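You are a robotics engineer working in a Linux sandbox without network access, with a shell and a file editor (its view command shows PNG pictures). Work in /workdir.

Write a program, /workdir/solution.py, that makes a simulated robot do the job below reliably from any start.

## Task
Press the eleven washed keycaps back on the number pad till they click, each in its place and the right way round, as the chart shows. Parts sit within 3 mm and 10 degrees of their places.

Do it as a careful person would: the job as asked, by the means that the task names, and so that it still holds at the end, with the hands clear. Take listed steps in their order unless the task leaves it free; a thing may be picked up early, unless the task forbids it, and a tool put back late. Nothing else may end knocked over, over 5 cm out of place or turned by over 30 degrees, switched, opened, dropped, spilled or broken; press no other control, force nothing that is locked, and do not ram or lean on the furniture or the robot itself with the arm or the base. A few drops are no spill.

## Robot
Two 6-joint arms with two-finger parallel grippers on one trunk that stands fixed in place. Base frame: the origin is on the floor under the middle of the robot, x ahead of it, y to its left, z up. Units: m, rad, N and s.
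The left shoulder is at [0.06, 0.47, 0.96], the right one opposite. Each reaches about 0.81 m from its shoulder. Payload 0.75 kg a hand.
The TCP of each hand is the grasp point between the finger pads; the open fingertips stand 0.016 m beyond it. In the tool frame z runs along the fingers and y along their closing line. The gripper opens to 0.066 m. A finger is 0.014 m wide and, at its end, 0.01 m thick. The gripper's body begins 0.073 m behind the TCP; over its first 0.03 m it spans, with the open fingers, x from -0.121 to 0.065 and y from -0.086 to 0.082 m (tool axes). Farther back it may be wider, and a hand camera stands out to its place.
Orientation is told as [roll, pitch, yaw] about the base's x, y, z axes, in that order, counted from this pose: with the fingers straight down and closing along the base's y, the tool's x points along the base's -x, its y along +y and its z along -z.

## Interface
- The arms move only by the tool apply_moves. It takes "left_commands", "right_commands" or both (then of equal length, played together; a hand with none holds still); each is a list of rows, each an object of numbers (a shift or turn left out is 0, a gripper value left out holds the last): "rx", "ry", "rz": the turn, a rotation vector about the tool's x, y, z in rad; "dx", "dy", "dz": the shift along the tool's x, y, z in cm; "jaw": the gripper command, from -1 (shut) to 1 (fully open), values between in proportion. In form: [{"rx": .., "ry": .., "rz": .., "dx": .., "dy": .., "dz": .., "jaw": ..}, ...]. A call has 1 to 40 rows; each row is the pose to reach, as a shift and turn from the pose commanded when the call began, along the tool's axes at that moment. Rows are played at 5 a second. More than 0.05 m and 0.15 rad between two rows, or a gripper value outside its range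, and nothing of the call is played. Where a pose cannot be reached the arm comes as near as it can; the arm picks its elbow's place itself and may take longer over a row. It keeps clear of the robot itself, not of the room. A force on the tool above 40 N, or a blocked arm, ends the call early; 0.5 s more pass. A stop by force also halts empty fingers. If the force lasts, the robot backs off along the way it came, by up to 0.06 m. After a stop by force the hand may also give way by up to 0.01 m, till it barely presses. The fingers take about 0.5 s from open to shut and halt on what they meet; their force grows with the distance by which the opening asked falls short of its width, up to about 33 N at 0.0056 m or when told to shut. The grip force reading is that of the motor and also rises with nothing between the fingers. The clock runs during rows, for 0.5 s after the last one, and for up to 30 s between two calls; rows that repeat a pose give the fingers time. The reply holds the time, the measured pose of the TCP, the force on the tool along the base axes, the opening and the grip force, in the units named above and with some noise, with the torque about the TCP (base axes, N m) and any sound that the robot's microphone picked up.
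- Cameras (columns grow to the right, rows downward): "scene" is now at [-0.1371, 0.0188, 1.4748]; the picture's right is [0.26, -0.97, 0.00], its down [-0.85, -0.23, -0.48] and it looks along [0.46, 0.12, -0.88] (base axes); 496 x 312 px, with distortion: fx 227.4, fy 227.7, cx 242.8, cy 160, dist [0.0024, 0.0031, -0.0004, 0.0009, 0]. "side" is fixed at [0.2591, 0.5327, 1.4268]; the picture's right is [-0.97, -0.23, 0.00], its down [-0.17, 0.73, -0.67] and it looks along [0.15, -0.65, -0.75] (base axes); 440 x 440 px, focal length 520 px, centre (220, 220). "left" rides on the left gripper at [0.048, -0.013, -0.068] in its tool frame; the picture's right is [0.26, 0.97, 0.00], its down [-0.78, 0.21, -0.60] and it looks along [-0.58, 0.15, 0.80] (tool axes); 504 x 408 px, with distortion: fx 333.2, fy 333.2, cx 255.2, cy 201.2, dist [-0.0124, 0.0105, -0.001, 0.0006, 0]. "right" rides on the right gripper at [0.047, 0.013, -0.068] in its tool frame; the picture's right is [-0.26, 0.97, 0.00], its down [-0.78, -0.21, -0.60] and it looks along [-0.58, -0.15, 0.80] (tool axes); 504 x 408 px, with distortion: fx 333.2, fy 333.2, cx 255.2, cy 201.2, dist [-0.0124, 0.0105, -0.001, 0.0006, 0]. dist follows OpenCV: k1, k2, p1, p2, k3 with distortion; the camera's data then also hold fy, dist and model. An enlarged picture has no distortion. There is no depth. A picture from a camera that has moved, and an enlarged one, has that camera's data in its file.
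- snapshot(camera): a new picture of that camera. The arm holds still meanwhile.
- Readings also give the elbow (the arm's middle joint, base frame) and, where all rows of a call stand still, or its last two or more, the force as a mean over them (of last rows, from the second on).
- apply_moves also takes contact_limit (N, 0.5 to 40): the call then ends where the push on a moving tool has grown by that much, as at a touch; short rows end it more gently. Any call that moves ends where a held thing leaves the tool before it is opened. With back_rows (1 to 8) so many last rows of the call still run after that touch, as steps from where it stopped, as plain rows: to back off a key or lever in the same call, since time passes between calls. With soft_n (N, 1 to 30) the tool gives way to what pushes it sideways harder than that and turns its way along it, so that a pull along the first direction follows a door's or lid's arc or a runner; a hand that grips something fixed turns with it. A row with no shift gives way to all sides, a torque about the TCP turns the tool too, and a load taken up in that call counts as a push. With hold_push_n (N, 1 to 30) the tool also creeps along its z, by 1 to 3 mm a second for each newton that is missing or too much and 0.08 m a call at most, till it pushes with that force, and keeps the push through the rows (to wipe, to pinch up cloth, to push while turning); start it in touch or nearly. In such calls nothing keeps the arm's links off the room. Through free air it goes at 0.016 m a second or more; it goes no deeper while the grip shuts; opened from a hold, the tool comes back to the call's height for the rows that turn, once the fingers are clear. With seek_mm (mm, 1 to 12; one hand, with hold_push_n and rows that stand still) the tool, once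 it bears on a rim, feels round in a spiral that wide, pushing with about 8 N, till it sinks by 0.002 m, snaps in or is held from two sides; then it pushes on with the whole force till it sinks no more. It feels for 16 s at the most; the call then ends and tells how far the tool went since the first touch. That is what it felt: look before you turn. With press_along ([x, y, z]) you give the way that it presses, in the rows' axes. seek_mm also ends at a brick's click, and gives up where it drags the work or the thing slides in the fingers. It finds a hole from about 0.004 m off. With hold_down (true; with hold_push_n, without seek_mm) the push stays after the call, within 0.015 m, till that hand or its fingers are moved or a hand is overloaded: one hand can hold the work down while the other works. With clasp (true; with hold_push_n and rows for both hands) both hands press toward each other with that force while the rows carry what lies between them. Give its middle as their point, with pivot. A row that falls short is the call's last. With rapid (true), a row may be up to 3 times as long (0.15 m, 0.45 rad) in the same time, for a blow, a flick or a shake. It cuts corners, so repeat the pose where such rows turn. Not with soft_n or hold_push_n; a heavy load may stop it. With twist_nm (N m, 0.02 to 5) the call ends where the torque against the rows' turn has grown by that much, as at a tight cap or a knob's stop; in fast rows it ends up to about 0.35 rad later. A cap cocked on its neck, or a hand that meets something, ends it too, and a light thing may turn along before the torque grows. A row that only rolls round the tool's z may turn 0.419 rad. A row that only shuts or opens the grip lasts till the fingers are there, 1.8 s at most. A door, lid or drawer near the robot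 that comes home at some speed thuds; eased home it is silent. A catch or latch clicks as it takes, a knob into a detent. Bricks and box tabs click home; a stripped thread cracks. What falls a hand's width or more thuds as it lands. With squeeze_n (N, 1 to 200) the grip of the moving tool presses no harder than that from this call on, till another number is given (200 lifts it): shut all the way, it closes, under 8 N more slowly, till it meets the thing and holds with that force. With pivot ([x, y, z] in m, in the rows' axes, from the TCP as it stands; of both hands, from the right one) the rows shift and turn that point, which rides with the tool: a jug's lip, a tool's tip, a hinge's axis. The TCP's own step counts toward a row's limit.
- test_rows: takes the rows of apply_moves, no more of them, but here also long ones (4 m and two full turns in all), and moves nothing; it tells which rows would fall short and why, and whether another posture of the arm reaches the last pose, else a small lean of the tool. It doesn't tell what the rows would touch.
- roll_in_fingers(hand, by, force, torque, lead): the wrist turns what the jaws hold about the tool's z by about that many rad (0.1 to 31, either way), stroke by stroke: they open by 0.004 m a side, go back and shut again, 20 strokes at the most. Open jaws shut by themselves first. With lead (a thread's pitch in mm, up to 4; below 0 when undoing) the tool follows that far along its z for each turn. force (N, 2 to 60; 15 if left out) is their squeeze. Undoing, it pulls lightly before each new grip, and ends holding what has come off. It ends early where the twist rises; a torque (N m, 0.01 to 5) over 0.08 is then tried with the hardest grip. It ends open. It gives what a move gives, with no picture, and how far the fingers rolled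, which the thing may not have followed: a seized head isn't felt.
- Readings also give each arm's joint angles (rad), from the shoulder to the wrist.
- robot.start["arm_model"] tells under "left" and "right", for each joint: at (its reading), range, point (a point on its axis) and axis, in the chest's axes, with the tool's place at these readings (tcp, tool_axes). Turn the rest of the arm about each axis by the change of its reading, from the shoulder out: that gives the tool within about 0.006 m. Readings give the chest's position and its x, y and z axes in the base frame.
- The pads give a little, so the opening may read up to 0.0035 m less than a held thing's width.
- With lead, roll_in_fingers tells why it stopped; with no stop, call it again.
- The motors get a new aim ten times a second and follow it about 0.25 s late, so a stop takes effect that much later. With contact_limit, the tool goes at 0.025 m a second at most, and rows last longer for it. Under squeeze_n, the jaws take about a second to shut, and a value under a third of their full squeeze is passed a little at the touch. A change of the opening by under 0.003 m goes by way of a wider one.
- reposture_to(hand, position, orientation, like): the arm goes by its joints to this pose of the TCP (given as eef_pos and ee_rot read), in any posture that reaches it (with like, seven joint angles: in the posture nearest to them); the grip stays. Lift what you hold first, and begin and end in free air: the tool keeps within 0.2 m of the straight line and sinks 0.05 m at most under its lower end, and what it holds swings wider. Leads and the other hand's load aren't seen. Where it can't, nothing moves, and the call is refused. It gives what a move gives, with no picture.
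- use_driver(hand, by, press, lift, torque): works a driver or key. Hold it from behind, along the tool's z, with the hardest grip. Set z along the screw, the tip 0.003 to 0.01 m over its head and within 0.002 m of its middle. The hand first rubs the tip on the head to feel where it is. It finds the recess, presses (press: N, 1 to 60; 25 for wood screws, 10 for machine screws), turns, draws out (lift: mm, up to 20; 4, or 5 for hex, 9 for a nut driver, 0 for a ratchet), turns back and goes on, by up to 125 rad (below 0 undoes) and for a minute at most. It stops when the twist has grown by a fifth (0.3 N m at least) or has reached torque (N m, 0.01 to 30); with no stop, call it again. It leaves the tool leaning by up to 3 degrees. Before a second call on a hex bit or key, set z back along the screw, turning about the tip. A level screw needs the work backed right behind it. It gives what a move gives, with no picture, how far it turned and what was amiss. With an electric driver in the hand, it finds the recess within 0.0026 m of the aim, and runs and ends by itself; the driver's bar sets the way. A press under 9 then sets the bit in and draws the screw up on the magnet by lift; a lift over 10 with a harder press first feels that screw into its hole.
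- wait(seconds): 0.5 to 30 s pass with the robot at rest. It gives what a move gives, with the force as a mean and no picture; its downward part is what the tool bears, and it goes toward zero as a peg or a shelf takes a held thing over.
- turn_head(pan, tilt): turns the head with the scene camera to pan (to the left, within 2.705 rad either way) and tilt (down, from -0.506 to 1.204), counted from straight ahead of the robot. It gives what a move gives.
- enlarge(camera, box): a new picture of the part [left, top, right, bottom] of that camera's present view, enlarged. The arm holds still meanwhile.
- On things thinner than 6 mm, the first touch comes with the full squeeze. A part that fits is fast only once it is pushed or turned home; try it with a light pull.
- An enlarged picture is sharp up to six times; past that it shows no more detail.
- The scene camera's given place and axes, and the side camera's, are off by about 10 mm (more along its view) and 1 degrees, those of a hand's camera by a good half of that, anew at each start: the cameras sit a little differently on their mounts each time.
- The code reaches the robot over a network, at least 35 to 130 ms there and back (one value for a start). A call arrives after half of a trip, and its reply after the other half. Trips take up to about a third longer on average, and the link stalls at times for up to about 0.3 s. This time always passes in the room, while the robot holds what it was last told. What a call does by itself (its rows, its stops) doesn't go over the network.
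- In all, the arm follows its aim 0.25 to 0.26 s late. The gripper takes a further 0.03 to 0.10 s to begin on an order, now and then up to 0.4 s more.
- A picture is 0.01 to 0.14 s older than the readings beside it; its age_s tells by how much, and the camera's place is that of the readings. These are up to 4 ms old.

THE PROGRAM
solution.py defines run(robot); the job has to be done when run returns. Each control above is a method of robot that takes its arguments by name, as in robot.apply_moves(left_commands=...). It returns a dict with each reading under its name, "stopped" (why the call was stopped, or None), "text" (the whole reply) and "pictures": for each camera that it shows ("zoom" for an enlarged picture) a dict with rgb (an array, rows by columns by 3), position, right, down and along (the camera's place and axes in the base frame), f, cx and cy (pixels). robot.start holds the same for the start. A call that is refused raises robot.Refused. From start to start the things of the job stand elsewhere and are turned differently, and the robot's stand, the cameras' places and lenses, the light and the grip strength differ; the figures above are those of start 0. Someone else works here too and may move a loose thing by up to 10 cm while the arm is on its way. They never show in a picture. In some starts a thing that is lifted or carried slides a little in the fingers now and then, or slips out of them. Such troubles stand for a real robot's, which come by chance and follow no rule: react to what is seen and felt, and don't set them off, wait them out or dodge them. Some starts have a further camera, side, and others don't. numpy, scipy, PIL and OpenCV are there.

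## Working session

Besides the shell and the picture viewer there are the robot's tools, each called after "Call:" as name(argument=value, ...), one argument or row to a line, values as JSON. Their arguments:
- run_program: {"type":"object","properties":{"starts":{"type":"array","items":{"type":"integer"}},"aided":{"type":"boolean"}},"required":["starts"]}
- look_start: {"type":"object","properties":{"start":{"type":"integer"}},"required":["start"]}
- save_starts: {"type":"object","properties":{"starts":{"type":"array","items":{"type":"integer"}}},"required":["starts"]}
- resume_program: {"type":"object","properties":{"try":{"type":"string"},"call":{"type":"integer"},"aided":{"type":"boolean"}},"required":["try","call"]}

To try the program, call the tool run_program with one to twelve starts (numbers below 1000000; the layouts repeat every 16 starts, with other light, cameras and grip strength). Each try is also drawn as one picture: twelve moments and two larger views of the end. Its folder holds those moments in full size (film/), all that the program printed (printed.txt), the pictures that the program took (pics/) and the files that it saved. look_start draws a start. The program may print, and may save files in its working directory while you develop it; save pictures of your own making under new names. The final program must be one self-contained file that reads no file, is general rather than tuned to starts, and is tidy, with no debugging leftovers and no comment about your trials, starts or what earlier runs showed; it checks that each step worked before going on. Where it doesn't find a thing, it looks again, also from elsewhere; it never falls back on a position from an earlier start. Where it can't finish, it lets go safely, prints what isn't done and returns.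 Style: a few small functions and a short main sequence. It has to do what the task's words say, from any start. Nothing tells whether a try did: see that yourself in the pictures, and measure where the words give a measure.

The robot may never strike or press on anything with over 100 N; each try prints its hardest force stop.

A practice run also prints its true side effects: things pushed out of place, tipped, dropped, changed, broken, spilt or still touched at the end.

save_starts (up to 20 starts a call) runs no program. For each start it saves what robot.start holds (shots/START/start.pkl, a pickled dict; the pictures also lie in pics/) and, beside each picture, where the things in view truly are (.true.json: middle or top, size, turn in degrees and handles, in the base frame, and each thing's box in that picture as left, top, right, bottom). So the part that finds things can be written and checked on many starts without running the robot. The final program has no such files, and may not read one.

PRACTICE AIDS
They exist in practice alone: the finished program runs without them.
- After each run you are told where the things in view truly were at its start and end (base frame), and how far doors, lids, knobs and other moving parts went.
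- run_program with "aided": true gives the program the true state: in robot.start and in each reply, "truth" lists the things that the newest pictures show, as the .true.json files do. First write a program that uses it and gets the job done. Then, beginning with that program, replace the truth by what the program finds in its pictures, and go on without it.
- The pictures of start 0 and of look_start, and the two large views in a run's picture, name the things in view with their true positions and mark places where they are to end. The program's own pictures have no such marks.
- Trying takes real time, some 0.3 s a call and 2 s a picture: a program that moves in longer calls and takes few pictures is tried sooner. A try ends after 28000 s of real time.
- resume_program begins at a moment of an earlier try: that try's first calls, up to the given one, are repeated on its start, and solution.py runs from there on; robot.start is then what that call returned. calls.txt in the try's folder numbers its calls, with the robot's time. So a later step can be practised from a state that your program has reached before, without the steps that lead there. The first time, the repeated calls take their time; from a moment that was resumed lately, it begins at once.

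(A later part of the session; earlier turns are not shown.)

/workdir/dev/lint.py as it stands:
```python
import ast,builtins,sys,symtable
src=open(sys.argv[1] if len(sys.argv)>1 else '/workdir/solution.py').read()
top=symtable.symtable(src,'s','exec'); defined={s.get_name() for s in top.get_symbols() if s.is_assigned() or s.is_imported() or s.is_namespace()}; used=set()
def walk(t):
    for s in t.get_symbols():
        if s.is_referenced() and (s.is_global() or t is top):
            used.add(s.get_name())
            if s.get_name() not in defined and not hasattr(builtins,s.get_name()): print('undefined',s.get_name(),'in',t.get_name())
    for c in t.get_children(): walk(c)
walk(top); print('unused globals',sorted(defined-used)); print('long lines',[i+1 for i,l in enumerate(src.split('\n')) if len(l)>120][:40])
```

```bash
cd /workdir && cat src/50_world.py src/55_moving.py src/60_looking.py
```

```text
# ---------------------------------------------------------------- what is where

DECK_FRONT, DECK_TOP = 180., 845.
USUAL_BENCH, SWITCH_TOP = 760., -6.5


class World:
    """A Kalman filter over the arms' errors, the bench's height and the places of the things on it.

    A cap is `known` while it stands on the bench, `seated` once it is on its stem, and then `clicked`.
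    One that has fallen and lies in any other way is `askew`.
    """

    def __init__(self, arms):
        self.arms = arms
        self.slots = {name: slice(25 + 3 * n, 28 + 3 * n) for n, name in enumerate(['pad'] + CAPS)}
        self.state = np.zeros(25 + 3 * len(self.slots))
        self.state[24] = USUAL_BENCH
        errors = np.r_[np.radians([1.5, 1, 1, 2.5, 2, 2.5, .4, .4, .4]), 1, .5, .5]
        self.doubt = np.diag(np.r_[errors, errors, 30, np.ones(3 * len(self.slots))] ** 2)
        self.last = {}
        for n, arm in enumerate(arms):
            arm.errors = self.state[12 * n:12 * n + 12]
            self.last[arm] = arm.angles
        self.known, self.seated, self.clicked = set(), set(), set()
        self.askew, self.places, self.failures = {}, [], []

    @property
    def bench(self):
        return self.state[24]

    def pose(self, name):
        yaw, x, y = self.state[self.slots[name]]
        return level((x, y, self.bench + (PAD_HEIGHT if name == 'pad' else CAP_HEIGHT)), yaw)

    def seat(self, name):
        return self.pose('pad') @ shift(*SEATS[name])

    def put(self, name, pose):
        """Starts afresh with a thing at about this pose."""
        slot = self.slots[name]
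        self.state[slot] = yaw_of(pose), *pose[:2, 3]
        self.doubt[slot], self.doubt[:, slot] = 0, 0
        self.doubt[slot, slot] = np.diag([.2, 15, 15]) ** 2
        self.known.add(name)
        self.places += list(rectangle(pose @ shift(*PAD_MIDDLE), PAD_HALF)[:, :2]) if name == 'pad' else [pose[:2, 3]]

    def lose(self, name, last=None):
        """Notes that a thing has to be looked for, first where it was last."""
        if last is not None:
            self.state[self.slots[name]] = 0, *last[:2, 3]
        self.known.discard(name)
        self.seated.discard(name)
        self.askew.pop(name, None)

    def nudge(self, name):
        """Allows for a thing having been pushed a little."""
        slot = self.slots[name]
        self.doubt[slot, slot] += np.diag([.02, 2, 2]) ** 2

    def expect(self, arm, name):
        """A thing's pose in the camera's frame, its covariance, and how it depends on the state."""
        first = 12 * self.arms.index(arm)
        joints = range(first, first + 6)
        self.doubt[joints, joints] += (.002 * np.abs(arm.angles - self.last[arm]).max()) ** 2
        self.last[arm] = arm.angles
        pose, camera = self.pose(name), arm.camera
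        effect = np.zeros((6, len(self.state)))
        effect[:, joints] = -adjoint(inv(pose)) @ arm.chain(arm.angles + arm.errors[:6])[1]
        effect[:, first + 6:first + 12] = -adjoint(inv(pose) @ camera @ arm.in_camera)
        effect[5, 24] = 1
        effect[2:5, self.slots[name]] = np.block([[1, np.zeros(2)], [np.zeros((2, 1)), pose[:2, :2].T]])
        return inv(camera) @ pose, effect @ self.doubt @ effect.T + spread(.2, .3), effect

    def learn(self, expected, pose, doubt):
        guess, prior, effect = expected
        gain = self.doubt @ effect.T @ inv(prior)
        self.state += gain @ untwist(inv(guess) @ pose)
        self.doubt -= gain @ (prior - doubt) @ gain.T

    def blocks(self):
        """Level boxes around all that is on the bench: {name: (pose of the top, half size)}."""
        blocks = {name: (self.pose(name), half_size(name) + 2.5) for name in self.known}
        if 'pad' in self.known:
            pad = self.pose('pad')
            blocks['pad'] = pad @ shift(*PAD_MIDDLE[:2], SWITCH_TOP), PAD_HALF + 2.5
            blocks |= {name: (pad @ shift(*SEATS[name]), half_size(name) - .5) for name in FIXED + list(self.seated)}
        for name, pose in self.askew.items():
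            corners = carry(pose, cap_corners(name))
            blocks[name] = shift(*corners.mean(0)[:2], corners[:, 2].max()), np.ptp(corners, axis=0)[:2] / 2
        return blocks

    def heights(self, points, ignore=()):
        """How far points lie above the things on the bench and the robot's deck."""
        tops = np.where(points[:, 0] < DECK_FRONT, DECK_TOP, -np.inf)
        for name, (top, half) in self.blocks().items():
            if name not in ignore:
                over = (np.abs((points - top[:3, 3]) @ top[:3, :2]) < half).all(1)
                tops[over] = np.maximum(tops[over], top[2, 3])
        return points[:, 2] - tops

    def trespass(self, points):
        """How deep points reach into what may stand around the caps: the chart behind, parts at the sides."""
        if not self.places:
            return 0
        low, high = np.min(self.places, 0), np.max(self.places, 0)
        x, y, z = (points - (0, 0, self.bench)).T
        behind = np.minimum(x - high[0] - 25 - z / 2, 285 - z)
        beside = np.minimum(np.maximum(low[1] - y, y - high[1]) - 60, 88 - z)
        return max(0, behind.max()) + max(0, beside.max()) / 3


def surprise(expected, pose):
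    """By how many standard deviations a pose differs from the expected one."""
    change = untwist(inv(expected[0]) @ pose)
    return np.sqrt(change @ np.linalg.solve(expected[1], change))


# ---------------------------------------------------------------- getting about

BODY = np.array(list(product(np.linspace(-124, 62, 8), np.linspace(-86, 86, 7), (-89, -119))))


def clash(world, pose, width, margin=0., ignore=()):
    """A cost for how badly the hand is in the way of things at this pose."""
    points = carry(pose, np.vstack([BODY, finger_points(width)]))
    deep = margin - world.heights(points, ignore).min()
    low = world.bench + 40 - points[:len(BODY), 2].min()
    return (6 + min(deep, 20) if deep > 0 else 0) + .3 * world.trespass(points) + .1 * max(low, 0)


def travel(world, arm, goal, height=50, width=None):
    """Goes up, across and down to `goal`, as low as is clear of everything."""
    routes = []
    for lift in (0, 15, 35, 60, 100, 150):
        ends = [arm.posture(at_height(pose, world.bench + height + lift)) for pose in (arm.pose, goal)]
        if any(angles is None for angles in ends):
            continue
        poses = [arm.tips(angles) for angles in arm.line(*ends, 20)]
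        cost = max(clash(world, pose, max(arm.width, width or 0), 7) for pose in poses)
        routes.append((cost + lift / 200, ends))
        if cost < .1:
            break
    if not routes:
        raise Setback('out of reach')
    postures = [arm.angles] + min(routes, key=lambda route: route[0])[1] + [arm.reach(goal)]
    arm.follow([angles for last, angles in zip(postures, postures[1:]) if np.abs(angles - last).max() > .002],
               width=width)


def parking(arm):
    return hand((280, arm.outward * 420, 1000), 0)


def park(world, arm):
    if norm((arm.pose - parking(arm))[:3, 3]) > 40:
        travel(world, arm, parking(arm))


def make_room(world, arm):
    for other in world.arms:
        if other is not arm:
            park(world, other)


def bearing(arm, point):
    return np.arctan2(*(point - arm.points[0])[1::-1])


def view_from(world, arm, point, distance, turn=0.):
    """Takes the hand's camera to about that distance from a point; tells whether it could."""
    for farther, part, lean in product((1, 1.3, 1.7), (1, .5, 0), (.15, -.1, -.3, -.5)):
        back = distance * farther
        pose = hand(point, bearing(arm, point) + turn * part, lean) @ shift(.34 * back - 45, 0, 84 - .94 * back)
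        angles = arm.posture(pose)
        if angles is not None and angles[2] > .55 and clash(world, pose, OPEN, 25) < 1:
            make_room(world, arm)
            travel(world, arm, pose, width=None if arm.holding else OPEN)
            return True
    return False


def nearest_arm(world, point):
    """The arm that is busy with a cap, else the one that is best placed for this point."""
    return min(world.arms, key=lambda arm: (
        not arm.holding, norm(point - arm.points[1]) + .15 * norm(point - arm.pose[:3, 3])))


def draw_back(world, arm):
    """Lifts a hand that has met with a setback, and takes note if its cap is gone."""
    stopped = arm.stopped
    if arm.holding and (arm.width < EMPTY or 'left the tool' in str(stopped)):
        world.lose(arm.holding, arm.pose)
        arm.holding = None
    for height in (50, 30):
        angles = arm.posture(at_height(arm.pose, world.bench + height))
        if angles is not None and (stopped or arm.pose[2, 3] < world.bench + height - 10):
            arm.follow([angles])
            break
    if stopped:
        arm.reset(arm.angles)


# ---------------------------------------------------------------- looking

def measure(world, arm, name, fit, start):
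    """Fits a thing from `start` and, if fit(...) accepts it, learns from that. Gives its pose in the room."""
    for _ in range(2):
        expected = world.expect(arm, name)
        result = fit(expected[0], expected[1], start)
        if result is not None and surprise(expected, result[0]) < 5:
            world.learn(expected, *result)
            return arm.camera @ result[0]
        result = fit(start, spread(4, 8), start)
        if result is None or tilt_of(arm.camera @ result[0]) > .2:
            return None
        start = result[0]
        world.put(name, arm.camera @ start)
    return None


def measure_pad(world, arm, view, start, least):
    """As measure, where at least that many of the pad's marks, and most of those in sight, must agree."""
    def fit(guess, doubt, start):
        pose, doubt, seen = fit_pad(view, world.seated, guess, doubt, start)
        good = sum(likeness > .75 for likeness in seen.values())
        return (pose, doubt) if good >= max(least, .7 * len(seen)) else None

    return measure(world, arm, 'pad', fit, start)


def measure_cap(world, arm, view, name, start):
    def fit(guess, doubt, start):
        pose, doubt, likeness = fit_cap(view, name, guess, doubt, start)
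        return (pose, doubt) if likeness > .95 else None

    return measure(world, arm, name, fit, start)


def look_at_pad(world, arm):
    return arm.look(rectangle(world.pose('pad') @ shift(*PAD_MIDDLE), PAD_HALF + 2))


def see_pad(world, arm, view, reaches=(0, 6, 45)):
    """The pad's pose if it is about where it is expected, else None."""
    for reach in reaches:
        start = world.expect(arm, 'pad')[0]
        if reach:
            start = search_pad(view, start, reach, world.seated, range(-reach, reach + 1, 2))[1]
        pose = measure_pad(world, arm, view, start, 3 + reach // 15)
        if pose is not None:
            return pose
    return None


def see_cap(world, arm, name):
    """A cap's pose if it stands about where it is expected, else None."""
    view = arm.look(rectangle(world.pose(name), (20, 20)))
    found = search_caps(view, world.expect(arm, name)[0], 16, [name], range(-20, 21, 5), 30)
    return measure_cap(world, arm, view, name, found[0][2]) if found else None


def locate_cap(view, name, guess, reach=9):
    """A cap's pose near `guess`, which may be off by a tilt as well: (likeness, pose)."""
    pose, _, likeness = fit_cap(view, name, guess, spread(5, 1.5))
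    best = likeness, pose
    for tilt in ((0, 0), (.2, 0), (-.2, 0), (0, .2), (0, -.2), (.45, 0), (-.45, 0), (0, .45), (0, -.45)):
        if best[0] > .98:
            break
        for _, _, pose in search_caps(view, guess @ twist([*tilt, 0, 0, 0, 0]), reach, [name], range(-24, 25, 8), 30)[:1]:
            for _ in range(2):
                pose, _, likeness = fit_cap(view, name, guess, spread(15, 3), pose)
            best = max(best, (likeness, pose), key=lambda trial: trial[0])
    return best


def see_held(arm):
    """Notes how the cap sits between the fingers, and raises if it isn't seen there."""
    view = arm.look(rectangle(arm.pose @ arm.held, (14, 14)))
    likeness, pose = locate_cap(view, arm.holding, arm.in_camera @ arm.held)
    held = inv(arm.in_camera) @ pose
    if likeness < .88 or abs(held[1, 3]) > 3.5 or norm((held - arm.held)[:3, 3]) > 8:
        raise Setback('the cap is not seen to sit between the fingers')
    arm.held = held


def identify(view, names, rough):
    """Which of these legends lies at a rough pose: (likeness, name, pose)."""
    trials = sorted((trial for name in names for trial in search_caps(view, rough, 1.5, [name], ALL_ROUND, 28)[:1]),
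                    key=lambda trial: -trial[0])
    fits = [(name, *fit_cap(view, name, start, spread([1, 1, 8], [3, 3, 1.5]))) for _, name, start in trials[:3]]
    return max(((likeness, name, pose) for name, pose, _, likeness in fits), key=lambda fit: fit[0], default=(0, '', rough))


def spot_caps(world, arm, point):
    """Looks around a point of the bench and notes the caps that stand there. Gives the picture."""
    view = arm.look(rectangle(shift(*point), (85, 85)))
    names = [name for name in CAPS if name not in {*world.seated, *world.askew, arm.holding}]
    for _, _, rough in search_caps(view, inv(arm.camera) @ shift(*point), 105, names, ALL_ROUND, 20, .66)[:8]:
        likeness, name, pose = identify(view, names, rough)
        if likeness > .95 and not on_pad(world, (arm.camera @ pose)[:3, 3], 0):
            if name not in world.known:
                world.put(name, arm.camera @ pose)
            measure_cap(world, arm, view, name, pose)
    return view


def stations(world, around, reach):
    """Takes a camera over the bench, from `around` outward and then again from other sides; yields (arm, point)."""
    far = np.max(world.places, 0)[0] + 130
    for turn, offset in ((0, 0), (.7, 65)):
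        points = [np.r_[around + step, world.bench + CAP_HEIGHT]
                  for step in product(np.arange(-390, 391, 130) + offset, repeat=2) if norm(step) < reach]
        points = [point for point in points if DECK_FRONT < point[0] < far]
        while points:
            point = points.pop(np.argmin([norm(point[:2] - around) + .5 * min(
                norm((point - arm.pose[:3, 3])[:2]) for arm in world.arms) for point in points]))
            arm = nearest_arm(world, point)
            if view_from(world, arm, point, 270, turn):
                yield arm, point


def find_caps(world):
    """Looks over the bench around the pad till all caps are found."""
    for arm, point in stations(world, carry(world.pose('pad'), PAD_MIDDLE)[:2], 400):
        spot_caps(world, arm, point)
        if world.known.issuperset(CAPS):
            break


def see_askew(world, arm, name, point, reach=16):
    """Looks near a point for a cap that lies in any way, and notes it; tells whether it is there."""
    view = arm.look(rectangle(shift(*point), (reach + half_size(name)[0] + 10,) * 2))
    starts = [inv(arm.camera) @ world.askew.pop(name)] if name in world.askew else []
    likeness, pose = fit_askew(view, name, inv(arm.camera) @ shift(*point), reach, starts)
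    pose = arm.camera @ pose
    if likeness > .7 and world.heights(carry(pose, [CAP_MIDDLE]), ['pad'])[0] > 1:
        world.askew[name] = pose
    return name in world.askew


def see_askew_again(world, arm, name):
    middle = carry(world.askew[name], CAP_MIDDLE)
    world.state[world.slots[name]] = 0, *middle[:2]
    if on_pad(world, middle, 15):
        world.nudge('pad')
        see_pad(world, arm, look_at_pad(world, arm), (0, 6))
    return see_askew(world, arm, name, middle, 8)


def on_pad(world, point, margin):
    return all(np.abs(carry(inv(world.pose('pad')), point) - PAD_MIDDLE)[:2] < PAD_HALF + margin)


def spot_askew(world, arm, name, points):
    """Looks at each point for a cap that lies askew, and makes sure of it from close by; tells whether it is found."""
    home = arm.pose
    for point in points:
        if see_askew(world, arm, name, point):
            view_from(world, arm, carry(world.askew[name], CAP_MIDDLE), 140, .9)
            if see_askew_again(world, arm, name):
                return True
            travel(world, arm, home)
    return False


def find_on_bench(world, name, around, reach):
    """Looks over the bench for a cap, upright or askew; tells whether it is found."""
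    for arm, point in stations(world, around, reach):
        view = spot_caps(world, arm, point)
        if name in world.known:
            return True
        plane = shift(*point[:2], world.bench + 8)
        blobs = [carry(plane, blob) for blob in search_blobs(view, inv(arm.camera) @ plane, 84)]
        if spot_askew(world, arm, name, [blob for blob in blobs if world.heights(blob[None])[0] > 0][:4]):
            return True
    return False


def spot_pad(world, arm, point):
    """Looks around a point for the pad, at any height that the bench may have; tells whether it is there."""
    steps = np.sqrt(world.doubt[24, 24]) * 3 // 20
    pose = shift(*point)
    for reach in (130, 25):
        view = arm.look(rectangle(pose, (reach + 50, reach + 50)))
        camera = arm.camera
        ray = (pose - camera)[:3, 3] / (pose - camera)[2, 3]
        planes = [inv(camera) @ shift(*pose[:3, 3] + ray * (point[2] + 20 * step - pose[2, 3]))
                  for step in np.arange(-steps, steps + 1)]
        _, start = max((search_pad(view, plane, reach, world.seated, range(0, 360, 3)) for plane in planes),
                       key=lambda trial: trial[0])
        pose = camera @ start
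    start, _, seen = fit_pad(view, world.seated, start, spread(4, 15))
    if sum(likeness > .75 for likeness in seen.values()) < 9:
        return False
    world.put('pad', camera @ start)
    return measure_pad(world, arm, view, start, 9) is not None


def find_pad(world):
    """Looks for the pad from high above the bench: around its last place, or in front of the robot."""
    around = carry(world.pose('pad'), PAD_MIDDLE)[:2] if world.places else (430, 0)
    world.known.discard('pad')
    for turn, step in product((0, .8), ((0, 0), (-90, 0), (90, 0), (0, 130), (0, -130), (0, 260), (0, -260))):
        point = np.r_[np.add(around, step), world.bench + PAD_HEIGHT]
        arm = nearest_arm(world, point)
        if view_from(world, arm, point, 360, turn) and spot_pad(world, arm, point):
            return
    world.known.discard('pad')
    raise Missing('the pad is nowhere to be seen')


def find_fingers(world, arm):
    """Measures where the fingers are in the camera; the brightest of several pictures shows them on a light ground."""
    views = {}
    for aside, looks in ((130, ((66, -.7), (66, 0), (42, 0), (42, .7))), (105, ((66, .7), (66, 0), (42, 0), (42, -.7)))):
        view_from(world, arm, world.pose('pad')[:3, 3] + (-30, arm.outward * aside, 0), 240)
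        home = arm.pose
        for width, turn in looks:
            pose = home @ twist([0, 0, turn, 0, 0, 0])
            arm.move(home if arm.posture(pose) is None else pose, width=width)
            view = arm.look()
            if width in views:
                view.gray = np.maximum(view.gray, views[width][0].gray)
            views[width] = view, arm.width
        pose, contrast = fit_fingers(list(views.values()), arm.in_camera)
        if contrast > .21:
            break
    arm.in_camera = pose


def calibrate(world, arm):
    """Learns the arm's errors from pictures of the pad."""
    find_fingers(world, arm)
    for distance, turn in ((210, 0), (170, 1.2), (140, -1.2)):
        if view_from(world, arm, carry(world.pose('pad'), PAD_MIDDLE), distance, turn):
            if see_pad(world, arm, look_at_pad(world, arm), (45,)) is None:
                find_pad(world)
```

```bash
cd /workdir && cat src/70_planning.py src/80_skills.py src/90_main.py
```

```text
# ---------------------------------------------------------------- planning

DEPTH, SQUEEZE = 8., 2.
LEANS = {0: 0, -16: .8, -23: 1.1, -30: 1.6, -40: 3.5, 16: 1.2, 23: 1.8}
RELAY, MOST_ROLL = 4., .3
Option = namedtuple('Option', 'cost arm hold')


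def hold_at(depth, yaw, lean):
    """The hand's pose on a cap, with the lowest part of the fingertips over the cap's middle."""
    return hand((0, 0, -depth), yaw, lean) @ shift(TIP * np.sign(lean), 0, 0)


def span(name, hold):
    """How wide the cap is between the fingers."""
    return np.ptp(cap_corners(name) @ hold[:3, 1])


def options(world, skews=(0,)):
    return [Option(cost + .15 * abs(skew), arm, hold_at(DEPTH, np.radians(yaw + skew), np.radians(lean)))
            for arm, yaw, skew, (lean, cost) in product(world.arms, (0, 90, 180, 270), skews, LEANS.items())]


def strain(world, name, option, pose):
    """A cost for having a cap at `pose` in this hold."""
    pose = pose @ option.hold
    angles = option.arm.posture(pose)
    if angles is None:
        return np.inf
    tight = np.array([angles[1] - 1.08, .6 - angles[2], .5 - angles[4], abs(angles[5]) - 2.7, abs(angles[3]) - 1.2])
    failed = sum(norm((failure - pose)[:3, 3]) < 12 and norm((failure - pose)[:3, :3]) < .4 for failure in world.failures)
    return (10 * tight.clip(0).sum() + 2 * max(0, 1 - angles[2]) + 3 * failed
            + clash(world, pose, span(name, option.hold) + 9, ignore=[name]))


def ranked(world, name, candidates, pose):
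    """The options that can have the cap at `pose`, with that cost added, best first."""
    costed = [option._replace(cost=option.cost + strain(world, name, option, pose)) for option in candidates]
    return sorted((option for option in costed if option.cost < np.inf), key=lambda option: option.cost)


def release_height(world, name, hold):
    """How near to its seat the hand can take a cap before the fingers meet the keys around it."""
    tips = carry(world.seat(name) @ hold, finger_points(span(name, hold) + 3, (0, 5)))
    return max(6.5, .8 - world.heights(tips).min())


def placings(world, name):
    """The holds in which a cap can be brought to its seat, best first."""
    drops = [option._replace(cost=option.cost + (release_height(world, name, option.hold) > 8) * (.5 + 3 * (name == '0')))
             for option in options(world)]
    return ranked(world, name, drops, world.seat(name) @ shift(0, 0, DEPTH + 1))


def plan(world, name):
    """How to take up a cap, and whether that hold will do for its seat as well."""
    placing, here = placings(world, name), world.pose(name)
    routes = [(option.cost, option, True) for option in ranked(world, name, placing, here)[:1]]
    if placing and not (routes and routes[0][0] < placing[0].cost + RELAY):
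        routes += [(option.cost + placing[0].cost + RELAY, option, False)
                   for option in ranked(world, name, options(world, (0, -18, 18, -36, 36)), here)[:1]]
    if not routes:
        raise Setback('out of reach')
    return min(routes, key=lambda route: route[0])[1:]


def toppling(name, pose):
    """A cost for the turns that a cap will still need if it is let go so: it falls on the face under its middle."""
    up = pose[2, :3] / (*half_size(name), CAP_HEIGHT / 2)
    return np.interp(np.degrees(np.arctan2(np.abs(up[:2]).max(), up[2])), (0, 35, 48, 128, 142, 180), (0, 6, 14, 16, 23, 24))


def pinch(world, name, turn):
    """How a hand that is turned so best closes on a cap that lies askew: (cost, hold)."""
    cap = world.askew[name]
    body = carry(cap, filling(name))
    low, high = (body @ turn).min(0), (body @ turn).max(0)
    fingers = np.vstack([finger_points(high[1] - low[1] + gap, (0, 5, 12)) for gap in (0, 9)])
    trials = []
    for aside in (0, -3, 3, -6, 6):
        pose = frame(turn, turn @ ((low + high) / 2 + (aside, 0, 4)))
        tips = carry(pose, fingers)
        pose[2, 3] += max(0, .6 - world.heights(tips, [name]).min(), world.bench + 2.5 - tips[:, 2].min())
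        x, _, z = carry(inv(pose), body).T
        trials.append((2 / (np.mean((np.abs(x) < TIP) & (z < 0)) ** .5 + .02), inv(cap) @ pose))
    return min(trials, key=lambda trial: trial[0])


def pinches(world, name):
    """The holds in which a cap that lies askew can be taken up and turned toward upright, best first."""
    cap, found = world.askew[name], []
    for axis, (lean, cost) in product(np.vstack([cap[:3, :3].T, -cap[:3, :3].T]), LEANS.items()):
        slope = np.arcsin(axis[2].clip(-1, 1))
        for roll in {0, slope.clip(-MOST_ROLL, MOST_ROLL).round(1)} if abs(slope) < 1 else ():
            turn = hand((0, 0, 0), np.arctan2(-axis[0], axis[1]))[:3, :3] @ rotation((-roll, 0, 0)) @ rotation((0, np.radians(lean), 0))
            grip, hold = pinch(world, name, turn)
            rest = min(toppling(name, hand((0, 0, 0), 0, np.radians(lean)) @ inv(hold)) for lean in LEANS)
            found += [Option(cost / 2 + 3 * abs(roll) + 8 * abs(slope - roll) + grip + rest / 2, arm, hold) for arm in world.arms]
    return ranked(world, name, found, cap)


def free_spots(world):
    """Places on the bench, among those of the caps, where there is room to put one down."""
    hull = cv2.convexHull(np.float32(world.places))
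    pad = carry(world.pose('pad'), PAD_MIDDLE)[:2]
    ring = np.array(list(product(np.linspace(-28, 28, 5), np.linspace(-28, 28, 5), [world.bench])))
    spots = [pad + step for step in product(np.arange(-180, 181, 30.), repeat=2)]
    return [spot for spot in spots if cv2.pointPolygonTest(hull, tuple(spot), False) >= 0
            and world.heights(ring + (*spot, 0)).min() >= 0]


def standing(world, arm, spot, yaw, lean):
    """The pose of the held cap just over a spot of the bench, for a hand that stands so."""
    tips = hand((0, 0, 0), yaw, lean)
    cap = tips @ arm.held
    lowest = min(carry(cap, cap_corners(arm.holding))[:, 2].min(), carry(tips, finger_points(arm.width, [0]))[:, 2].min())
    return shift(*spot - cap[:2, 3], world.bench + 1 - lowest) @ cap


def resting_place(world, arm):
    """Where best to stand the held cap, so that it can be taken up again for its seat."""
    name, held = arm.holding, Option(0, arm, inv(arm.held))
    placing, seat = placings(world, name)[:8], world.seat(name)[:2, 3]
    leans = {np.radians(lean): cost / 2 + toppling(name, hand((0, 0, 0), 0, np.radians(lean)) @ arm.held)
             for lean, cost in LEANS.items()}
    trials = sorted(((cost + (norm(spot - arm.pose[:2, 3]) + norm(spot - seat)) / 100, spot, lean)
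                     for spot in free_spots(world) for lean, cost in leans.items()), key=lambda trial: trial[0])
    best = np.inf, None
    for (cost, spot, lean), yaw in product(trials, np.radians(np.arange(0, 360, 30))):
        if cost + placing[0].cost + .5 > best[0]:
            break
        there = standing(world, arm, spot, yaw, lean)
        cost += strain(world, name, held, there)
        if cost + placing[0].cost < best[0]:
            onward = ranked(world, name, placing, level((*spot, world.bench + CAP_HEIGHT), yaw_of(there)))
            best = min(best, (cost + (onward[0].cost if onward else 30), there), key=lambda trial: trial[0])
    if best[1] is None:
        raise Setback('there is no room to put the cap down')
    return best[1]


# ---------------------------------------------------------------- handling

def sighted(world, name, pose):
    if pose is None:
        world.lose(name)
        raise Setback('it is not where it was')
    return pose


def close_on_cap(arm):
    """Grips lightly: a hard grip would shoot the cap out by its sloping sides."""
    arm.grip(0, SQUEEZE)
    for _ in range(4):
        width = arm.width
        arm.play([arm.command])
        if width - arm.width < .3:
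            break


def pick(world, name):
    (_, arm, hold), direct = plan(world, name)
    width = span(name, hold) + 9
    make_room(world, arm)
    travel(world, arm, shift(0, 0, 40) @ world.pose(name) @ hold, width=width + 10)
    cap = sighted(world, name, see_cap(world, arm, name))
    arm.lower_to(shift(0, 0, DEPTH + 7) @ cap @ hold, width)
    cap = sighted(world, name, see_cap(world, arm, name))
    world.failures.append(cap @ hold)
    for last in (False, False, True):
        if not arm.settle(cap @ hold, 1.5, .8):
            raise Setback('the fingers do not get down beside the cap')
        close_on_cap(arm)
        arm.holding, arm.held, arm.direct = name, inv(arm.pose) @ cap, False
        world.known.discard(name)
        see_held(arm)
        if abs((inv(arm.held) - hold)[2, 3]) < 1.4 or last:
            break
        cap = level((arm.pose @ arm.held)[:3, 3], yaw_of(arm.pose @ arm.held))
        world.put(name, cap)
        arm.holding = None
        arm.grip(width)
    arm.direct = direct
    world.failures.pop()


def retrieve(world, name):
    """Takes up a cap that lies askew."""
    options = pinches(world, name)
    if not options:
        raise Setback('out of reach')
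    _, arm, hold = options[0]
    pose, width = world.askew[name] @ hold, span(name, hold) + 9
    make_room(world, arm)
    travel(world, arm, shift(0, 0, 40) @ pose, width=width + 10)
    for rise in (20, 8):
        if not see_askew_again(world, arm, name):
            raise Setback('it is not where it was')
        hold = pinch(world, name, pose[:3, :3])[1]
        pose, width = world.askew[name] @ hold, span(name, hold) + 9
        arm.lower_to(shift(0, 0, rise) @ pose, width)
    world.failures.append(pose)
    arm.settle(pose, 1.5, .7)
    close_on_cap(arm)
    arm.holding, arm.held, arm.direct = name, inv(arm.pose) @ world.askew[name], False
    world.lose(name)
    arm.move(shift(0, 0, 16) @ arm.pose, pace=8)


def let_go(arm):
    arm.grip(arm.width + 5)
    arm.holding = None
    arm.move(shift(0, 0, 22) @ arm.pose, pace=10)


def put_down(world, arm):
    """Stands the held cap on the bench."""
    there = resting_place(world, arm)
    goal = there @ inv(arm.held)
    travel(world, arm, shift(0, 0, 10) @ goal, 42)
    arm.settle(goal, 3, 1.5)
    world.put(arm.holding, there)
    if tilt_of(there) > .3:
        world.lose(arm.holding)
    let_go(arm)


def over_seat(world, arm, pad, rise=0):
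    """The hand's pose from which to let its cap go: with the cap level, or as nearly as the arm can."""
    foot = shift(0, 0, -CAP_HEIGHT)
    goal = pad @ shift(*SEATS[arm.holding]) @ shift(0, 0, release_height(world, arm.holding, inv(arm.held)) + rise)
    for tilt in sorted(product(np.radians([0, 3, -3, 6, -6, 10, -10]), repeat=2), key=norm):
        pose = goal @ foot @ twist([*tilt, 0, 0, 0, 0]) @ inv(arm.held @ foot)
        if arm.posture(pose) is not None:
            return pose
    raise Setback('out of reach')


def aim(world, arm):
    """Looks at the held cap and at the pad, and gives the pad's pose."""
    see_held(arm)
    view = look_at_pad(world, arm)
    view.hide(arm.in_camera @ arm.held, cap_corners(arm.holding) * 1.05)
    world.nudge('pad')
    return sighted(world, 'pad', see_pad(world, arm, view))


def set_on_stem(world, arm):
    """Lets the held cap go close over its stem."""
    name, arm.direct = arm.holding, False
    travel(world, arm, over_seat(world, arm, world.pose('pad'), 16), 42)
    pad = aim(world, arm)
    if release_height(world, name, inv(arm.held)) > 12:
        raise Setback('the cap sits too deep between the fingers')
    for rise in (10, 5):
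        arm.lower_to(over_seat(world, arm, pad, rise))
    pad = aim(world, arm)
    for slack in (1, 1.2, 1.4, 1.6):
        arm.settle(over_seat(world, arm, pad), .9 * slack, 1.8)
        pad = aim(world, arm)
        foot = arm.held @ shift(0, 0, -CAP_HEIGHT)
        miss = untwist(inv(over_seat(world, arm, pad) @ foot) @ arm.pose @ foot)
        if norm(miss[3:5]) < 1.3 * slack and miss[5] < 2.5 * slack and norm(miss[:3]) < .08 * slack:
            world.lose(name, world.seat(name))
            world.seated.add(name)
            return let_go(arm)
    raise Setback('the cap does not come to rest over its stem')


def see_on_stem(world, arm, name):
    """The cap's pose in the room if it lies on its stem, about level and the right way round, else None."""
    view = look_at_pad(world, arm)
    view.hide(world.expect(arm, 'pad')[0] @ shift(*SEATS[name]) @ shift(0, 0, 2), cap_corners(name))
    world.nudge('pad')
    seat = sighted(world, 'pad', see_pad(world, arm, view)) @ shift(*SEATS[name])
    view = arm.look(rectangle(seat, (18, 18)))
    likeness, pose = locate_cap(view, name, inv(arm.camera) @ seat @ shift(0, 0, 1))
    miss = untwist(inv(seat) @ arm.camera @ pose)
    good = likeness > .92 and norm(miss[3:5]) < 2.5 and miss[5] < 3.5 and norm(miss[:2]) < .12 and abs(miss[2]) < .155
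    return seat @ twist(miss) if good else None


def press(world, name):
    """Presses a cap that lies on its stem with the shut fingertips, harder and harder till it clicks."""
    holds = [Option(cost + norm(arm.pose[:3] - (world.seat(name) @ hold)[:3]) / 20 + norm((arm.pose - world.seat(name) @ hold)[:3, :3]),
                    arm, shift(0, 0, DEPTH) @ hold) for cost, arm, hold in options(world)]
    _, arm, hold = ranked(world, name, holds, world.seat(name) @ shift(0, 0, 1))[0]
    make_room(world, arm)
    travel(world, arm, world.seat(name) @ shift(0, 0, 22) @ hold, 42, 46)
    cap = see_on_stem(world, arm, name)
    if cap is None:
        world.lose(name, world.seat(name))
        raise Setback('the cap does not lie on its stem')
    seat, clicks = world.seat(name), arm.clicks
    top = level(cap[:3, 3], yaw_of(seat)) @ hold
    arm.settle(shift(0, 0, 4.5) @ top, 1.2, 2.5, width=0)
    for force in (4, 10, 16, 22):
        if arm.clicks == clicks:
            arm.push(top, force)
    arm.move(shift(0, 0, 22) @ top)
    if arm.clicks == clicks:
        raise Setback('the cap does not click')
    world.clicked.add(name)


# ---------------------------------------------------------------- the job

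ORDER = '0.456827913'
STEPS = 24


def find_on_pad(world, name, turn):
    """Looks for a cap on its own stem, then askew anywhere on the pad; tells whether it is found."""
    middle, last = carry(world.pose('pad'), PAD_MIDDLE), world.pose(name)[:3, 3]
    arm = nearest_arm(world, middle)
    if not view_from(world, arm, middle, 190, turn):
        return False
    if see_on_stem(world, arm, name) is not None:
        world.seated.add(name)
        return True
    points = list(carry(world.pose('pad'), PAD_MIDDLE + list(product((-31, 0, 31), (-46, -15, 15, 46), [-4]))))
    points += [np.r_[last[:2], points[0][2]]] * on_pad(world, last, 0)
    return spot_askew(world, arm, name, sorted(points, key=lambda point: norm((point - last)[:2])))


def look_for(world, name):
    """Finds a cap that has gone from where it was, beginning nearby."""
    last = world.pose(name)[:3, 3]
    if not (on_pad(world, last, 10) and find_on_pad(world, name, 0) or find_on_bench(world, name, last[:2], 100)
            or find_on_pad(world, name, 1.2) or find_on_bench(world, name, last[:2], 400)
            or find_on_pad(world, name, -1.2)):
        raise Missing('the cap is nowhere to be seen')


def advance(world, name):
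    """Takes the next step with a cap, whatever state things are in."""
    arm = next((arm for arm in world.arms if arm.holding), None)
    if 'pad' not in world.known:
        find_pad(world)
    elif arm and arm.direct:
        set_on_stem(world, arm)
    elif arm:
        put_down(world, arm)
    elif name in world.seated:
        press(world, name)
    elif name in world.known:
        pick(world, name)
    elif name in world.askew:
        retrieve(world, name)
    else:
        look_for(world, name)


def attempt(world, step, *arguments):
    """Takes a step; after a setback it gets the hands clear. Gives the setback, or None."""
    try:
        return step(world, *arguments)
    except Setback as setback:
        print(f'{step.__name__}{arguments}: {setback}')
        for arm in world.arms * 2:
            with suppress(Setback):
                draw_back(world, arm)
        return setback


def survey(world):
    for arm in world.arms:
        arm.reset(arm.reach(parking(arm)))
    find_pad(world)
    for arm in sorted(world.arms, key=lambda arm: norm((arm.pose - world.pose('pad'))[:3, 3])):
        calibrate(world, arm)
    find_caps(world)


def fit_cap_on(world, name):
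    """Works on a cap till it has clicked, can't be found, or has taken too many steps."""
    for _ in range(STEPS):
        if name in world.clicked or isinstance(attempt(world, advance, name), Missing):
            break


def withdraw(world, arm):
    if arm.holding:
        put_down(world, arm)
    park(world, arm)


def run(robot):
    world = World([Arm(robot, side) for side in ('left', 'right')])
    if any(attempt(world, survey) is None for _ in range(3)):
        for name in ORDER * 2:
            fit_cap_on(world, name)
    for arm in world.arms:
        any(attempt(world, withdraw, arm) is None for _ in range(3))
    print('Not pressed on:', ' '.join(name for name in CAPS if name not in world.clicked) or 'none')
```

```bash
cd /workdir && cat dev/watch.py dev/hooks.py dev/x12.py dev/rq.py dev/build.sh
```

```text
def now(): return next((r['t'] for n,k,r in R.log[::-1] if 't' in r),0)
def say(*a): print('%4.0f'%now(),'#%d'%len(R.log),*a)
def tr(name):
    t=R.truth.get(NAMES[name])
    if not t or NAMES['pad'] not in R.truth: return ''
    return 'T%s t%d'%(carry(inv(R.true('pad')@shift(*SEATS[name])),np.array(t['centre'])*1e3).round().astype(int),t['tilt'])
def fmt(T): return 'xyz %s rot %s'%(T[:3,3].round(1),np.degrees(untwist(T)[:3]).round(0))
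def hfmt(h):
    lean=np.arcsin(h[2,0]); low=carry(h,finger_points(17,[0]))[:,2].min()
    return 'yaw %.0f lean %.0f roll %.0f xy %s low %.1f'%(np.degrees(wrapped(yaw_of(h)+np.pi)),np.degrees(lean),np.degrees(np.arcsin(h[2,1])),h[:2,3].round(1),low)
def watch(name,show):
    f=globals()[name]
    def g(*a,**k):
        r=f(*a,**k); show(r,*a,**k); return r
    g.__name__=name; globals()[name]=g
COUNT=[0]; LOUD=[False]
_lt=Arm.lower_to
def lt(s,*a,**k): COUNT[0]+=1; return _lt(s,*a,**k)
Arm.lower_to=lt
_wi=World.__init__
def wi(s,*a):
    global W; W=s; _wi(s,*a)
World.__init__=wi
def n(): c=COUNT[0]; COUNT[0]=0; return 'n%d'%c
def holder(): return next(a for a in W.arms if a.holding)
def loud(*a):
    if LOUD[0]: say(*a)
watch('plan',lambda r,w,name: loud('==',name,r[0].arm.side,'cost %.1f'%r[0].cost,hfmt(r[0].hold)[:18],'at',w.pose(name)[:2,3].round(),'' if r[1] else 'RELAY'))
watch('pick',lambda r,w,name: loud('  held',hfmt(inv(holder().held)),'w %.1f'%holder().width,n()))
_lg=let_go
def let_go(arm):
    name=arm.holding; loud('  let go',hfmt(inv(arm.held)),'from',fmt(inv(W.seat(name))@arm.pose@arm.held),'elbow %.2f'%arm.angles[2],n()); _lg(arm)
watch('see_on_stem',lambda r,w,arm,name: loud('  lies',r is not None and fmt(inv(w.seat(name))@r),tr(name)))
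watch('press',lambda r,w,name: say('click',name))
watch('find_pad',lambda r,w: loud('pad',w.pose('pad')[:3,3]))
watch('calibrate',lambda r,w,a: loud(a.side,'fingers',a.in_camera[:3,3],'errors',np.degrees(a.errors[:6]),'bench %.1f'%w.bench))
watch('find_caps',lambda r,w: say('surveyed, missing',sorted(set(CAPS)-w.known)))
def lie(w,name):
    if name in w.askew: return 'askew %s t%.0f'%(carry(inv(w.seat(name))@w.askew[name],CAP_MIDDLE).round().astype(int),np.degrees(tilt_of(w.askew[name])))
    return 'seated' if name in w.seated else 'upright'
watch('look_for',lambda r,w,name: say('  found',name,lie(w,name),tr(name)))
def pfmt(w,name,o):
    p=w.askew[name]@o.hold
    return '%s cost %.1f grip %.1f axis %s %s z %.1f'%(o.arm.side[0],o.cost,pinch(w,name,p[:3,:3])[0],o.hold[:3,1].round(1),hfmt(inv(w.pose('pad'))@p).split(' xy')[0],p[2,3]-w.pose('pad')[2,3])
watch('pinches',lambda r,w,name: r and say('  pinch',pfmt(w,name,r[0])))
watch('retrieve',lambda r,w,name: say('  lifted w %.1f'%holder().width,tr(name)))
watch('resting_place',lambda r,w,arm: tilt_of(r)>.3 and say('  put down at tilt %.0f'%np.degrees(tilt_of(r))))
_at=attempt
def attempt(world,step,*a):
    r=_at(world,step,*a)
    if r: say('  ^',tr(a[0]) if a and a[0] in CAPS else '')
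    if 'resumed' not in vars(R): SNAP[len(R.log)]=snapshot_state()
    return r
SNAP={}
def snapshot_state():
    return pickle.dumps(({k:v for k,v in vars(W).items() if k not in ('arms','last')},[{k:v for k,v in vars(a).items() if k!='robot'} for a in W.arms],R.truth))
def restore(robot,run,call):
    start,snap=pickle.load(open(f'/workdir/runs/{run}/snap.pkl','rb')); state,arms,truth=pickle.loads(snap[call])
    robot.start=start; robot.truth={**truth,**robot.truth}
    A=[Arm(robot,v['side']) for v in arms]
    for a,v in zip(A,arms): vars(a).update(v)
    w=World(A); vars(w).update(state)
    for n,a in enumerate(A): a.errors=w.state[12*n:12*n+12]
    return w
def main(robot):
    global R; R=robot
    try: job(robot)
    finally: pickle.dump((robot.start,SNAP),open('snap.pkl','wb'))
# ---- development only
import pickle,time,traceback
np.set_printoptions(precision=2,suppress=True,linewidth=220)
NAMES=dict(zip('0123456789.','zero one two three four five six seven eight nine point'.split()),pad='number')
class Spy:
    def __init__(s,robot):
        s.robot=robot; s.start=robot.start; s.Refused=robot.Refused; s.log=[]; s.truth={}; s.note(robot.start)
    def note(s,r):
        for t in r.get('truth') or []: s.truth[t['name'].split()[0]]=t
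    def __getattr__(s,name):
        def call(**k):
            r=getattr(s.robot,name)(**k); s.note(r); s.log.append((name,k,r)); return r
        return call
    def true(s,name):
        t=s.truth[NAMES[name]]; T=level(np.array(t['centre'])*[1e3,1e3,0]+[0,0,t['foot_top_z'][1]*1e3],np.radians(t['yaw']))
        return T@shift(-9.5,-3,0) if name=='pad' else T
    def save(s):
        pickle.dump((s.start,s.log),open('log.pkl','wb'))
job=run
def run(robot):
    spy=Spy(robot)
    try: main(spy)
    except Exception: traceback.print_exc(); print(traceback.format_exc())
    finally: spy.save(); print('calls',len(spy.log),'pictures',sum(n=='enlarge' for n,_,_ in spy.log),'cpu',round(time.process_time()))
# deliberate drops, to practise the recovery
_sos=set_on_stem; DROPPED=set(); RNG=[]
def set_on_stem(world,arm):
    name=arm.holding
    if not RNG: RNG.append(np.random.default_rng(int(abs(R.start['left_eef_pos'][1])*1e5)))
    rng=RNG[0]
    if name in DROPPED or len(DROPPED)>=NDROPS or rng.random()>.75: return _sos(world,arm)
    DROPPED.add(name); arm.direct=False; kind=rng.choice(['seat','seat','way'])
    goal=over_seat(world,arm,world.pose('pad'),rng.uniform(6,16)); a=rng.uniform(0,6.3); r=rng.uniform(3,8)
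    if kind=='seat': goal=shift(r*np.cos(a),r*np.sin(a),0)@goal
    else: goal=frame(goal[:3,:3],goal[:3,3]+rng.uniform(.15,.8)*(arm.pose-goal)[:3,3]*(1,1,0))@twist([*rng.uniform(-.5,.5,2)*(.5,1),0,0,0,0])
    if arm.posture(goal) is None or clash(world,goal,25,4)>3: return _sos(world,arm)
    travel(world,arm,goal,42); arm.holding=None; arm.grip(40); world.lose(name,arm.pose); say('DROP',name,kind)
    raise Setback('dropped')
NDROPS=7
"""Replays a logged run from a snapshot with its own code: G=load(run,call) gives its globals, with G['W'] restored."""
import pickle,sys,numpy as np,cv2
sys.path.insert(0,'/workdir/dev'); from mont import mont
class End(BaseException): pass
class Fake:
    class Refused(Exception): pass
    def __init__(s,start,log,i): s.start=start; s.all=log; s.i=i
    def __getattr__(s,name):
        def call(**k):
            if s.i>=len(s.all): raise End
            n,k0,r=s.all[s.i]
            if n!=name: print('diverged at',s.i,n,name); raise End
            s.i+=1; return r
        return call
LOGS={}
def load(run,call,code=None):
    G={'__name__':'x'}; exec(open(code or f'/workdir/runs/{run}/solution.py').read(),G)
    if run not in LOGS: LOGS[run]=pickle.load(open(f'/workdir/runs/{run}/log.pkl','rb'))
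    start,log=LOGS[run]
    R=G['R']=G['Spy'](Fake(start,log,call)); R.log=list(log[:call]); R.resumed=True
    G['restore'](R,run,call); return G
def calls(run): return sorted(pickle.load(open(f'/workdir/runs/{run}/snap.pkl','rb'))[1])
#!/bin/sh
# build.sh extra files...
cd /workdir; cat src/[1-9]*.py dev/hooks.py "$@" > solution.py
```

```bash
cd /workdir && cp -r src out/src_v5 && cat src/[1-9]*.py > solution.py && python3 dev/lint.py; wc solution.py; cat dev/q3.py dev/q4.py dev/q5.py dev/d3.py
```

```text
unused globals ['run']
long lines [469, 473, 596, 812, 1155, 1177, 1301, 1356, 1375, 1395, 1420, 1423, 1441, 1610]
 1720  9889 81974 solution.py
import pickle,glob,sys,numpy as np,cv2
sys.path.insert(0,'dev'); from mont import mont
for f in sorted(glob.glob('src/[1-3]*.py')): exec(open(f).read())
np.set_printoptions(precision=2,suppress=True,linewidth=200)
A=[]
for run in sorted(glob.glob('runs/023_*')):
    start,log=pickle.load(open(run+'/log.pkl','rb'))
    for d in pickle.load(open(run+'/askew.pkl','rb')):
        d['pic']=log[d['i']][2]['pictures']['zoom']; d['run']=run[5:]
        d['true']=carry(d['pad']@inv(d['truepad']),np.array(d['truth']['centre'])*1e3)
        A.append(d)
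pickle.dump(A,open('out/askew.pkl','wb')); print(len(A))
rows=[]
for k,d in enumerate(A):
    like,pose=d['result']; W=d['camera']@pose; err=norm(carry(W,CAP_MIDDLE)-d['true']); tile=norm(((d['camera']@d['middle'])[:3,3]-d['true'])[:2])
    rows.append((k,like,err,tile,np.degrees(tilt_of(W))-d['truth']['tilt'],unit(inv(pose)[:3,3])[2],d['reach']))
R=np.array(rows); there=R[:,3]<R[:,6]; good=there&(R[:,2]<8)&(np.abs(R[:,4])<20)
print('there',there.sum(),'good',good.sum(),'good likeness',np.percentile(R[good,1],[0,2,5,10,25,50]))
for lab,m in (('side',(R[:,5]<.35)&(R[:,5]>-.3)),('top',R[:,5]>=.35),('under',R[:,5]<=-.3)):
    print(lab,'good',np.sort(R[good&m,1])[:14],(good&m).sum(),'\n   false',np.sort(R[(R[:,2]>12)&m,1])[::-1][:24])
print('bad but there'); print(R[there&~(good&(R[:,1]>.7))])
import pickle,glob,sys,numpy as np,cv2
sys.path.insert(0,'dev'); from mont import mont
for f in sorted(glob.glob('src/[1-3]*.py')): exec(open(f).read())
np.set_printoptions(precision=2,suppress=True,linewidth=200)
A=pickle.load(open('out/askew.pkl','rb'))
def view_of(d):
    v=View(d['pic']); v.clear=np.float32(np.unpackbits(d['clear'])[:v.gray.size].reshape(v.gray.shape)); return v
def tile(d,like,pose,k,s=130):
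    v=view_of(d); im=d['pic']['rgb'][...,::-1].copy(); sh=edges(d['name']); seen=facing(sh,unit(inv(pose)[:3,3]-CAP_MIDDLE))
    for p in v.pixels(pose,sh.points[seen]): cv2.circle(im,(int(round(p[0])),int(round(p[1]))),2,(0,0,255),-1)
    p=v.pixels(inv(d['camera']),d['true'][None])[0]; cv2.circle(im,(int(p[0]),int(p[1])),4,(0,255,0),-1)
    c=v.pixels(pose,CAP_MIDDLE[None])[0].astype(int).clip(s,[504-s,408-s])
    return cv2.resize(im[c[1]-s:c[1]+s,c[0]-s:c[0]+s],(200,200)),'%d %s %.2f'%(k,d['name'],like)
if __name__=='__main__':
    bad=[21,25,136,160,167,174,259,291,471,503,522,527,563,605,647,648,661,670,717]
    false=sorted([k for k,d in enumerate(A) if norm(carry(d['camera']@d['result'][1],CAP_MIDDLE)-d['true'])>14],key=lambda k:-A[k]['result'][0])
    T=[tile(A[k],*A[k]['result'],k) for k in bad+false[:42:2]]
    cv2.imwrite('out/m.png',mont([t[0] for t in T],8,[t[1] for t in T]))
import sys; sys.argv=['x']; exec(open('dev/q4.py').read().split("if __name__")[0])
for k in (503,522,527,605,717,648,647):
    d=A[k]; v=view_of(d); name=d['name']; tr=search_legend(v,d['middle'],d['reach'],name,12); print(k,len(tr),name)
    for s,p in tr[:5]:
        out=[]
        for _ in range(2):
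            like,p2=fit_shape(v,name,p,spread(12,4),p); t=legend_terms(v,p2,name,np.zeros(3),.2); e=edge_terms(v,p2,name,.2); p=p2
            out.append('%.2f leg %.2f edge %.2f rough %.2f tilt %.0f err %.1f'%(like,t[2] if t else -1,e[2] if e else -1,roughness(v,p2,name),np.degrees(tilt_of(d['camera']@p2)),norm(carry(d['camera']@p2,CAP_MIDDLE)-d['true'])))
        print('   %.2f'%s,' | '.join(out))
import pickle,glob,sys,time,numpy as np,cv2
sys.path.insert(0,'dev'); from mont import mont
for f in sorted(glob.glob('src/[1-3]*.py')): exec(open(f).read())
np.set_printoptions(precision=2,suppress=True,linewidth=200)
D=pickle.load(open('out/astray.pkl','rb'))
def draw(d,view,pose,name,col=(0,0,255),im=None):
    im=d['pic']['rgb'][...,::-1].copy() if im is None else im
    sh=edges(name); seen=facing(sh,unit(inv(pose)[:3,3]-CAP_MIDDLE))
    for p in view.pixels(pose,sh.points[seen]): cv2.circle(im,(int(round(p[0])),int(round(p[1]))),1,col,-1)
    return im
if __name__=='__main__':
  ims=[];labs=[]; mode=sys.argv[1]; rng=np.random.default_rng(0)
  I=[i for i,d in enumerate(D) if (d['t']['centre'][2]>.755)==('pad' in mode)][eval(sys.argv[2])]
  for i in I:
    d=D[i]; name=d['name']; view=View(d['pic']); view.clear=np.float32(d['clear']); onpad=d['t']['centre'][2]>.755
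    point=d['point'].copy(); point[2]=d['bench']+(25 if onpad else 7); t0=time.time()
    if 'neg' in mode:
        a=rng.uniform(0,6.3); point+=[38*np.cos(a),38*np.sin(a),0]
    else: point[:2]+=rng.uniform(-10,10,2)
    like,pose=fit_askew(view,name,inv(d['camera'])@shift(*point),16); W=d['camera']@pose
    print(i,name,'true',d['t']['tilt'],'tilt %.0f'%np.degrees(tilt_of(W)),'like %.2f'%like,(carry(W,CAP_MIDDLE)-d['point']).round(),'low %.1f'%(carry(W,cap_corners(name))[:,2].min()-d['bench']),'br %.0f med %.0f'%(brightness(view,pose,name),np.median(view.gray)),'%.1fs'%(time.time()-t0))
    im=draw(d,view,pose,name); c=view.pixels(pose,CAP_MIDDLE[None])[0].astype(int).clip(100,[404,308])
    ims.append(cv2.resize(im[c[1]-100:c[1]+100,c[0]-100:c[0]+100],(200,200))); labs.append('%d %.2f'%(i,like))
  cv2.imwrite(sys.argv[3],mont(ims[:40],8,labs))
```

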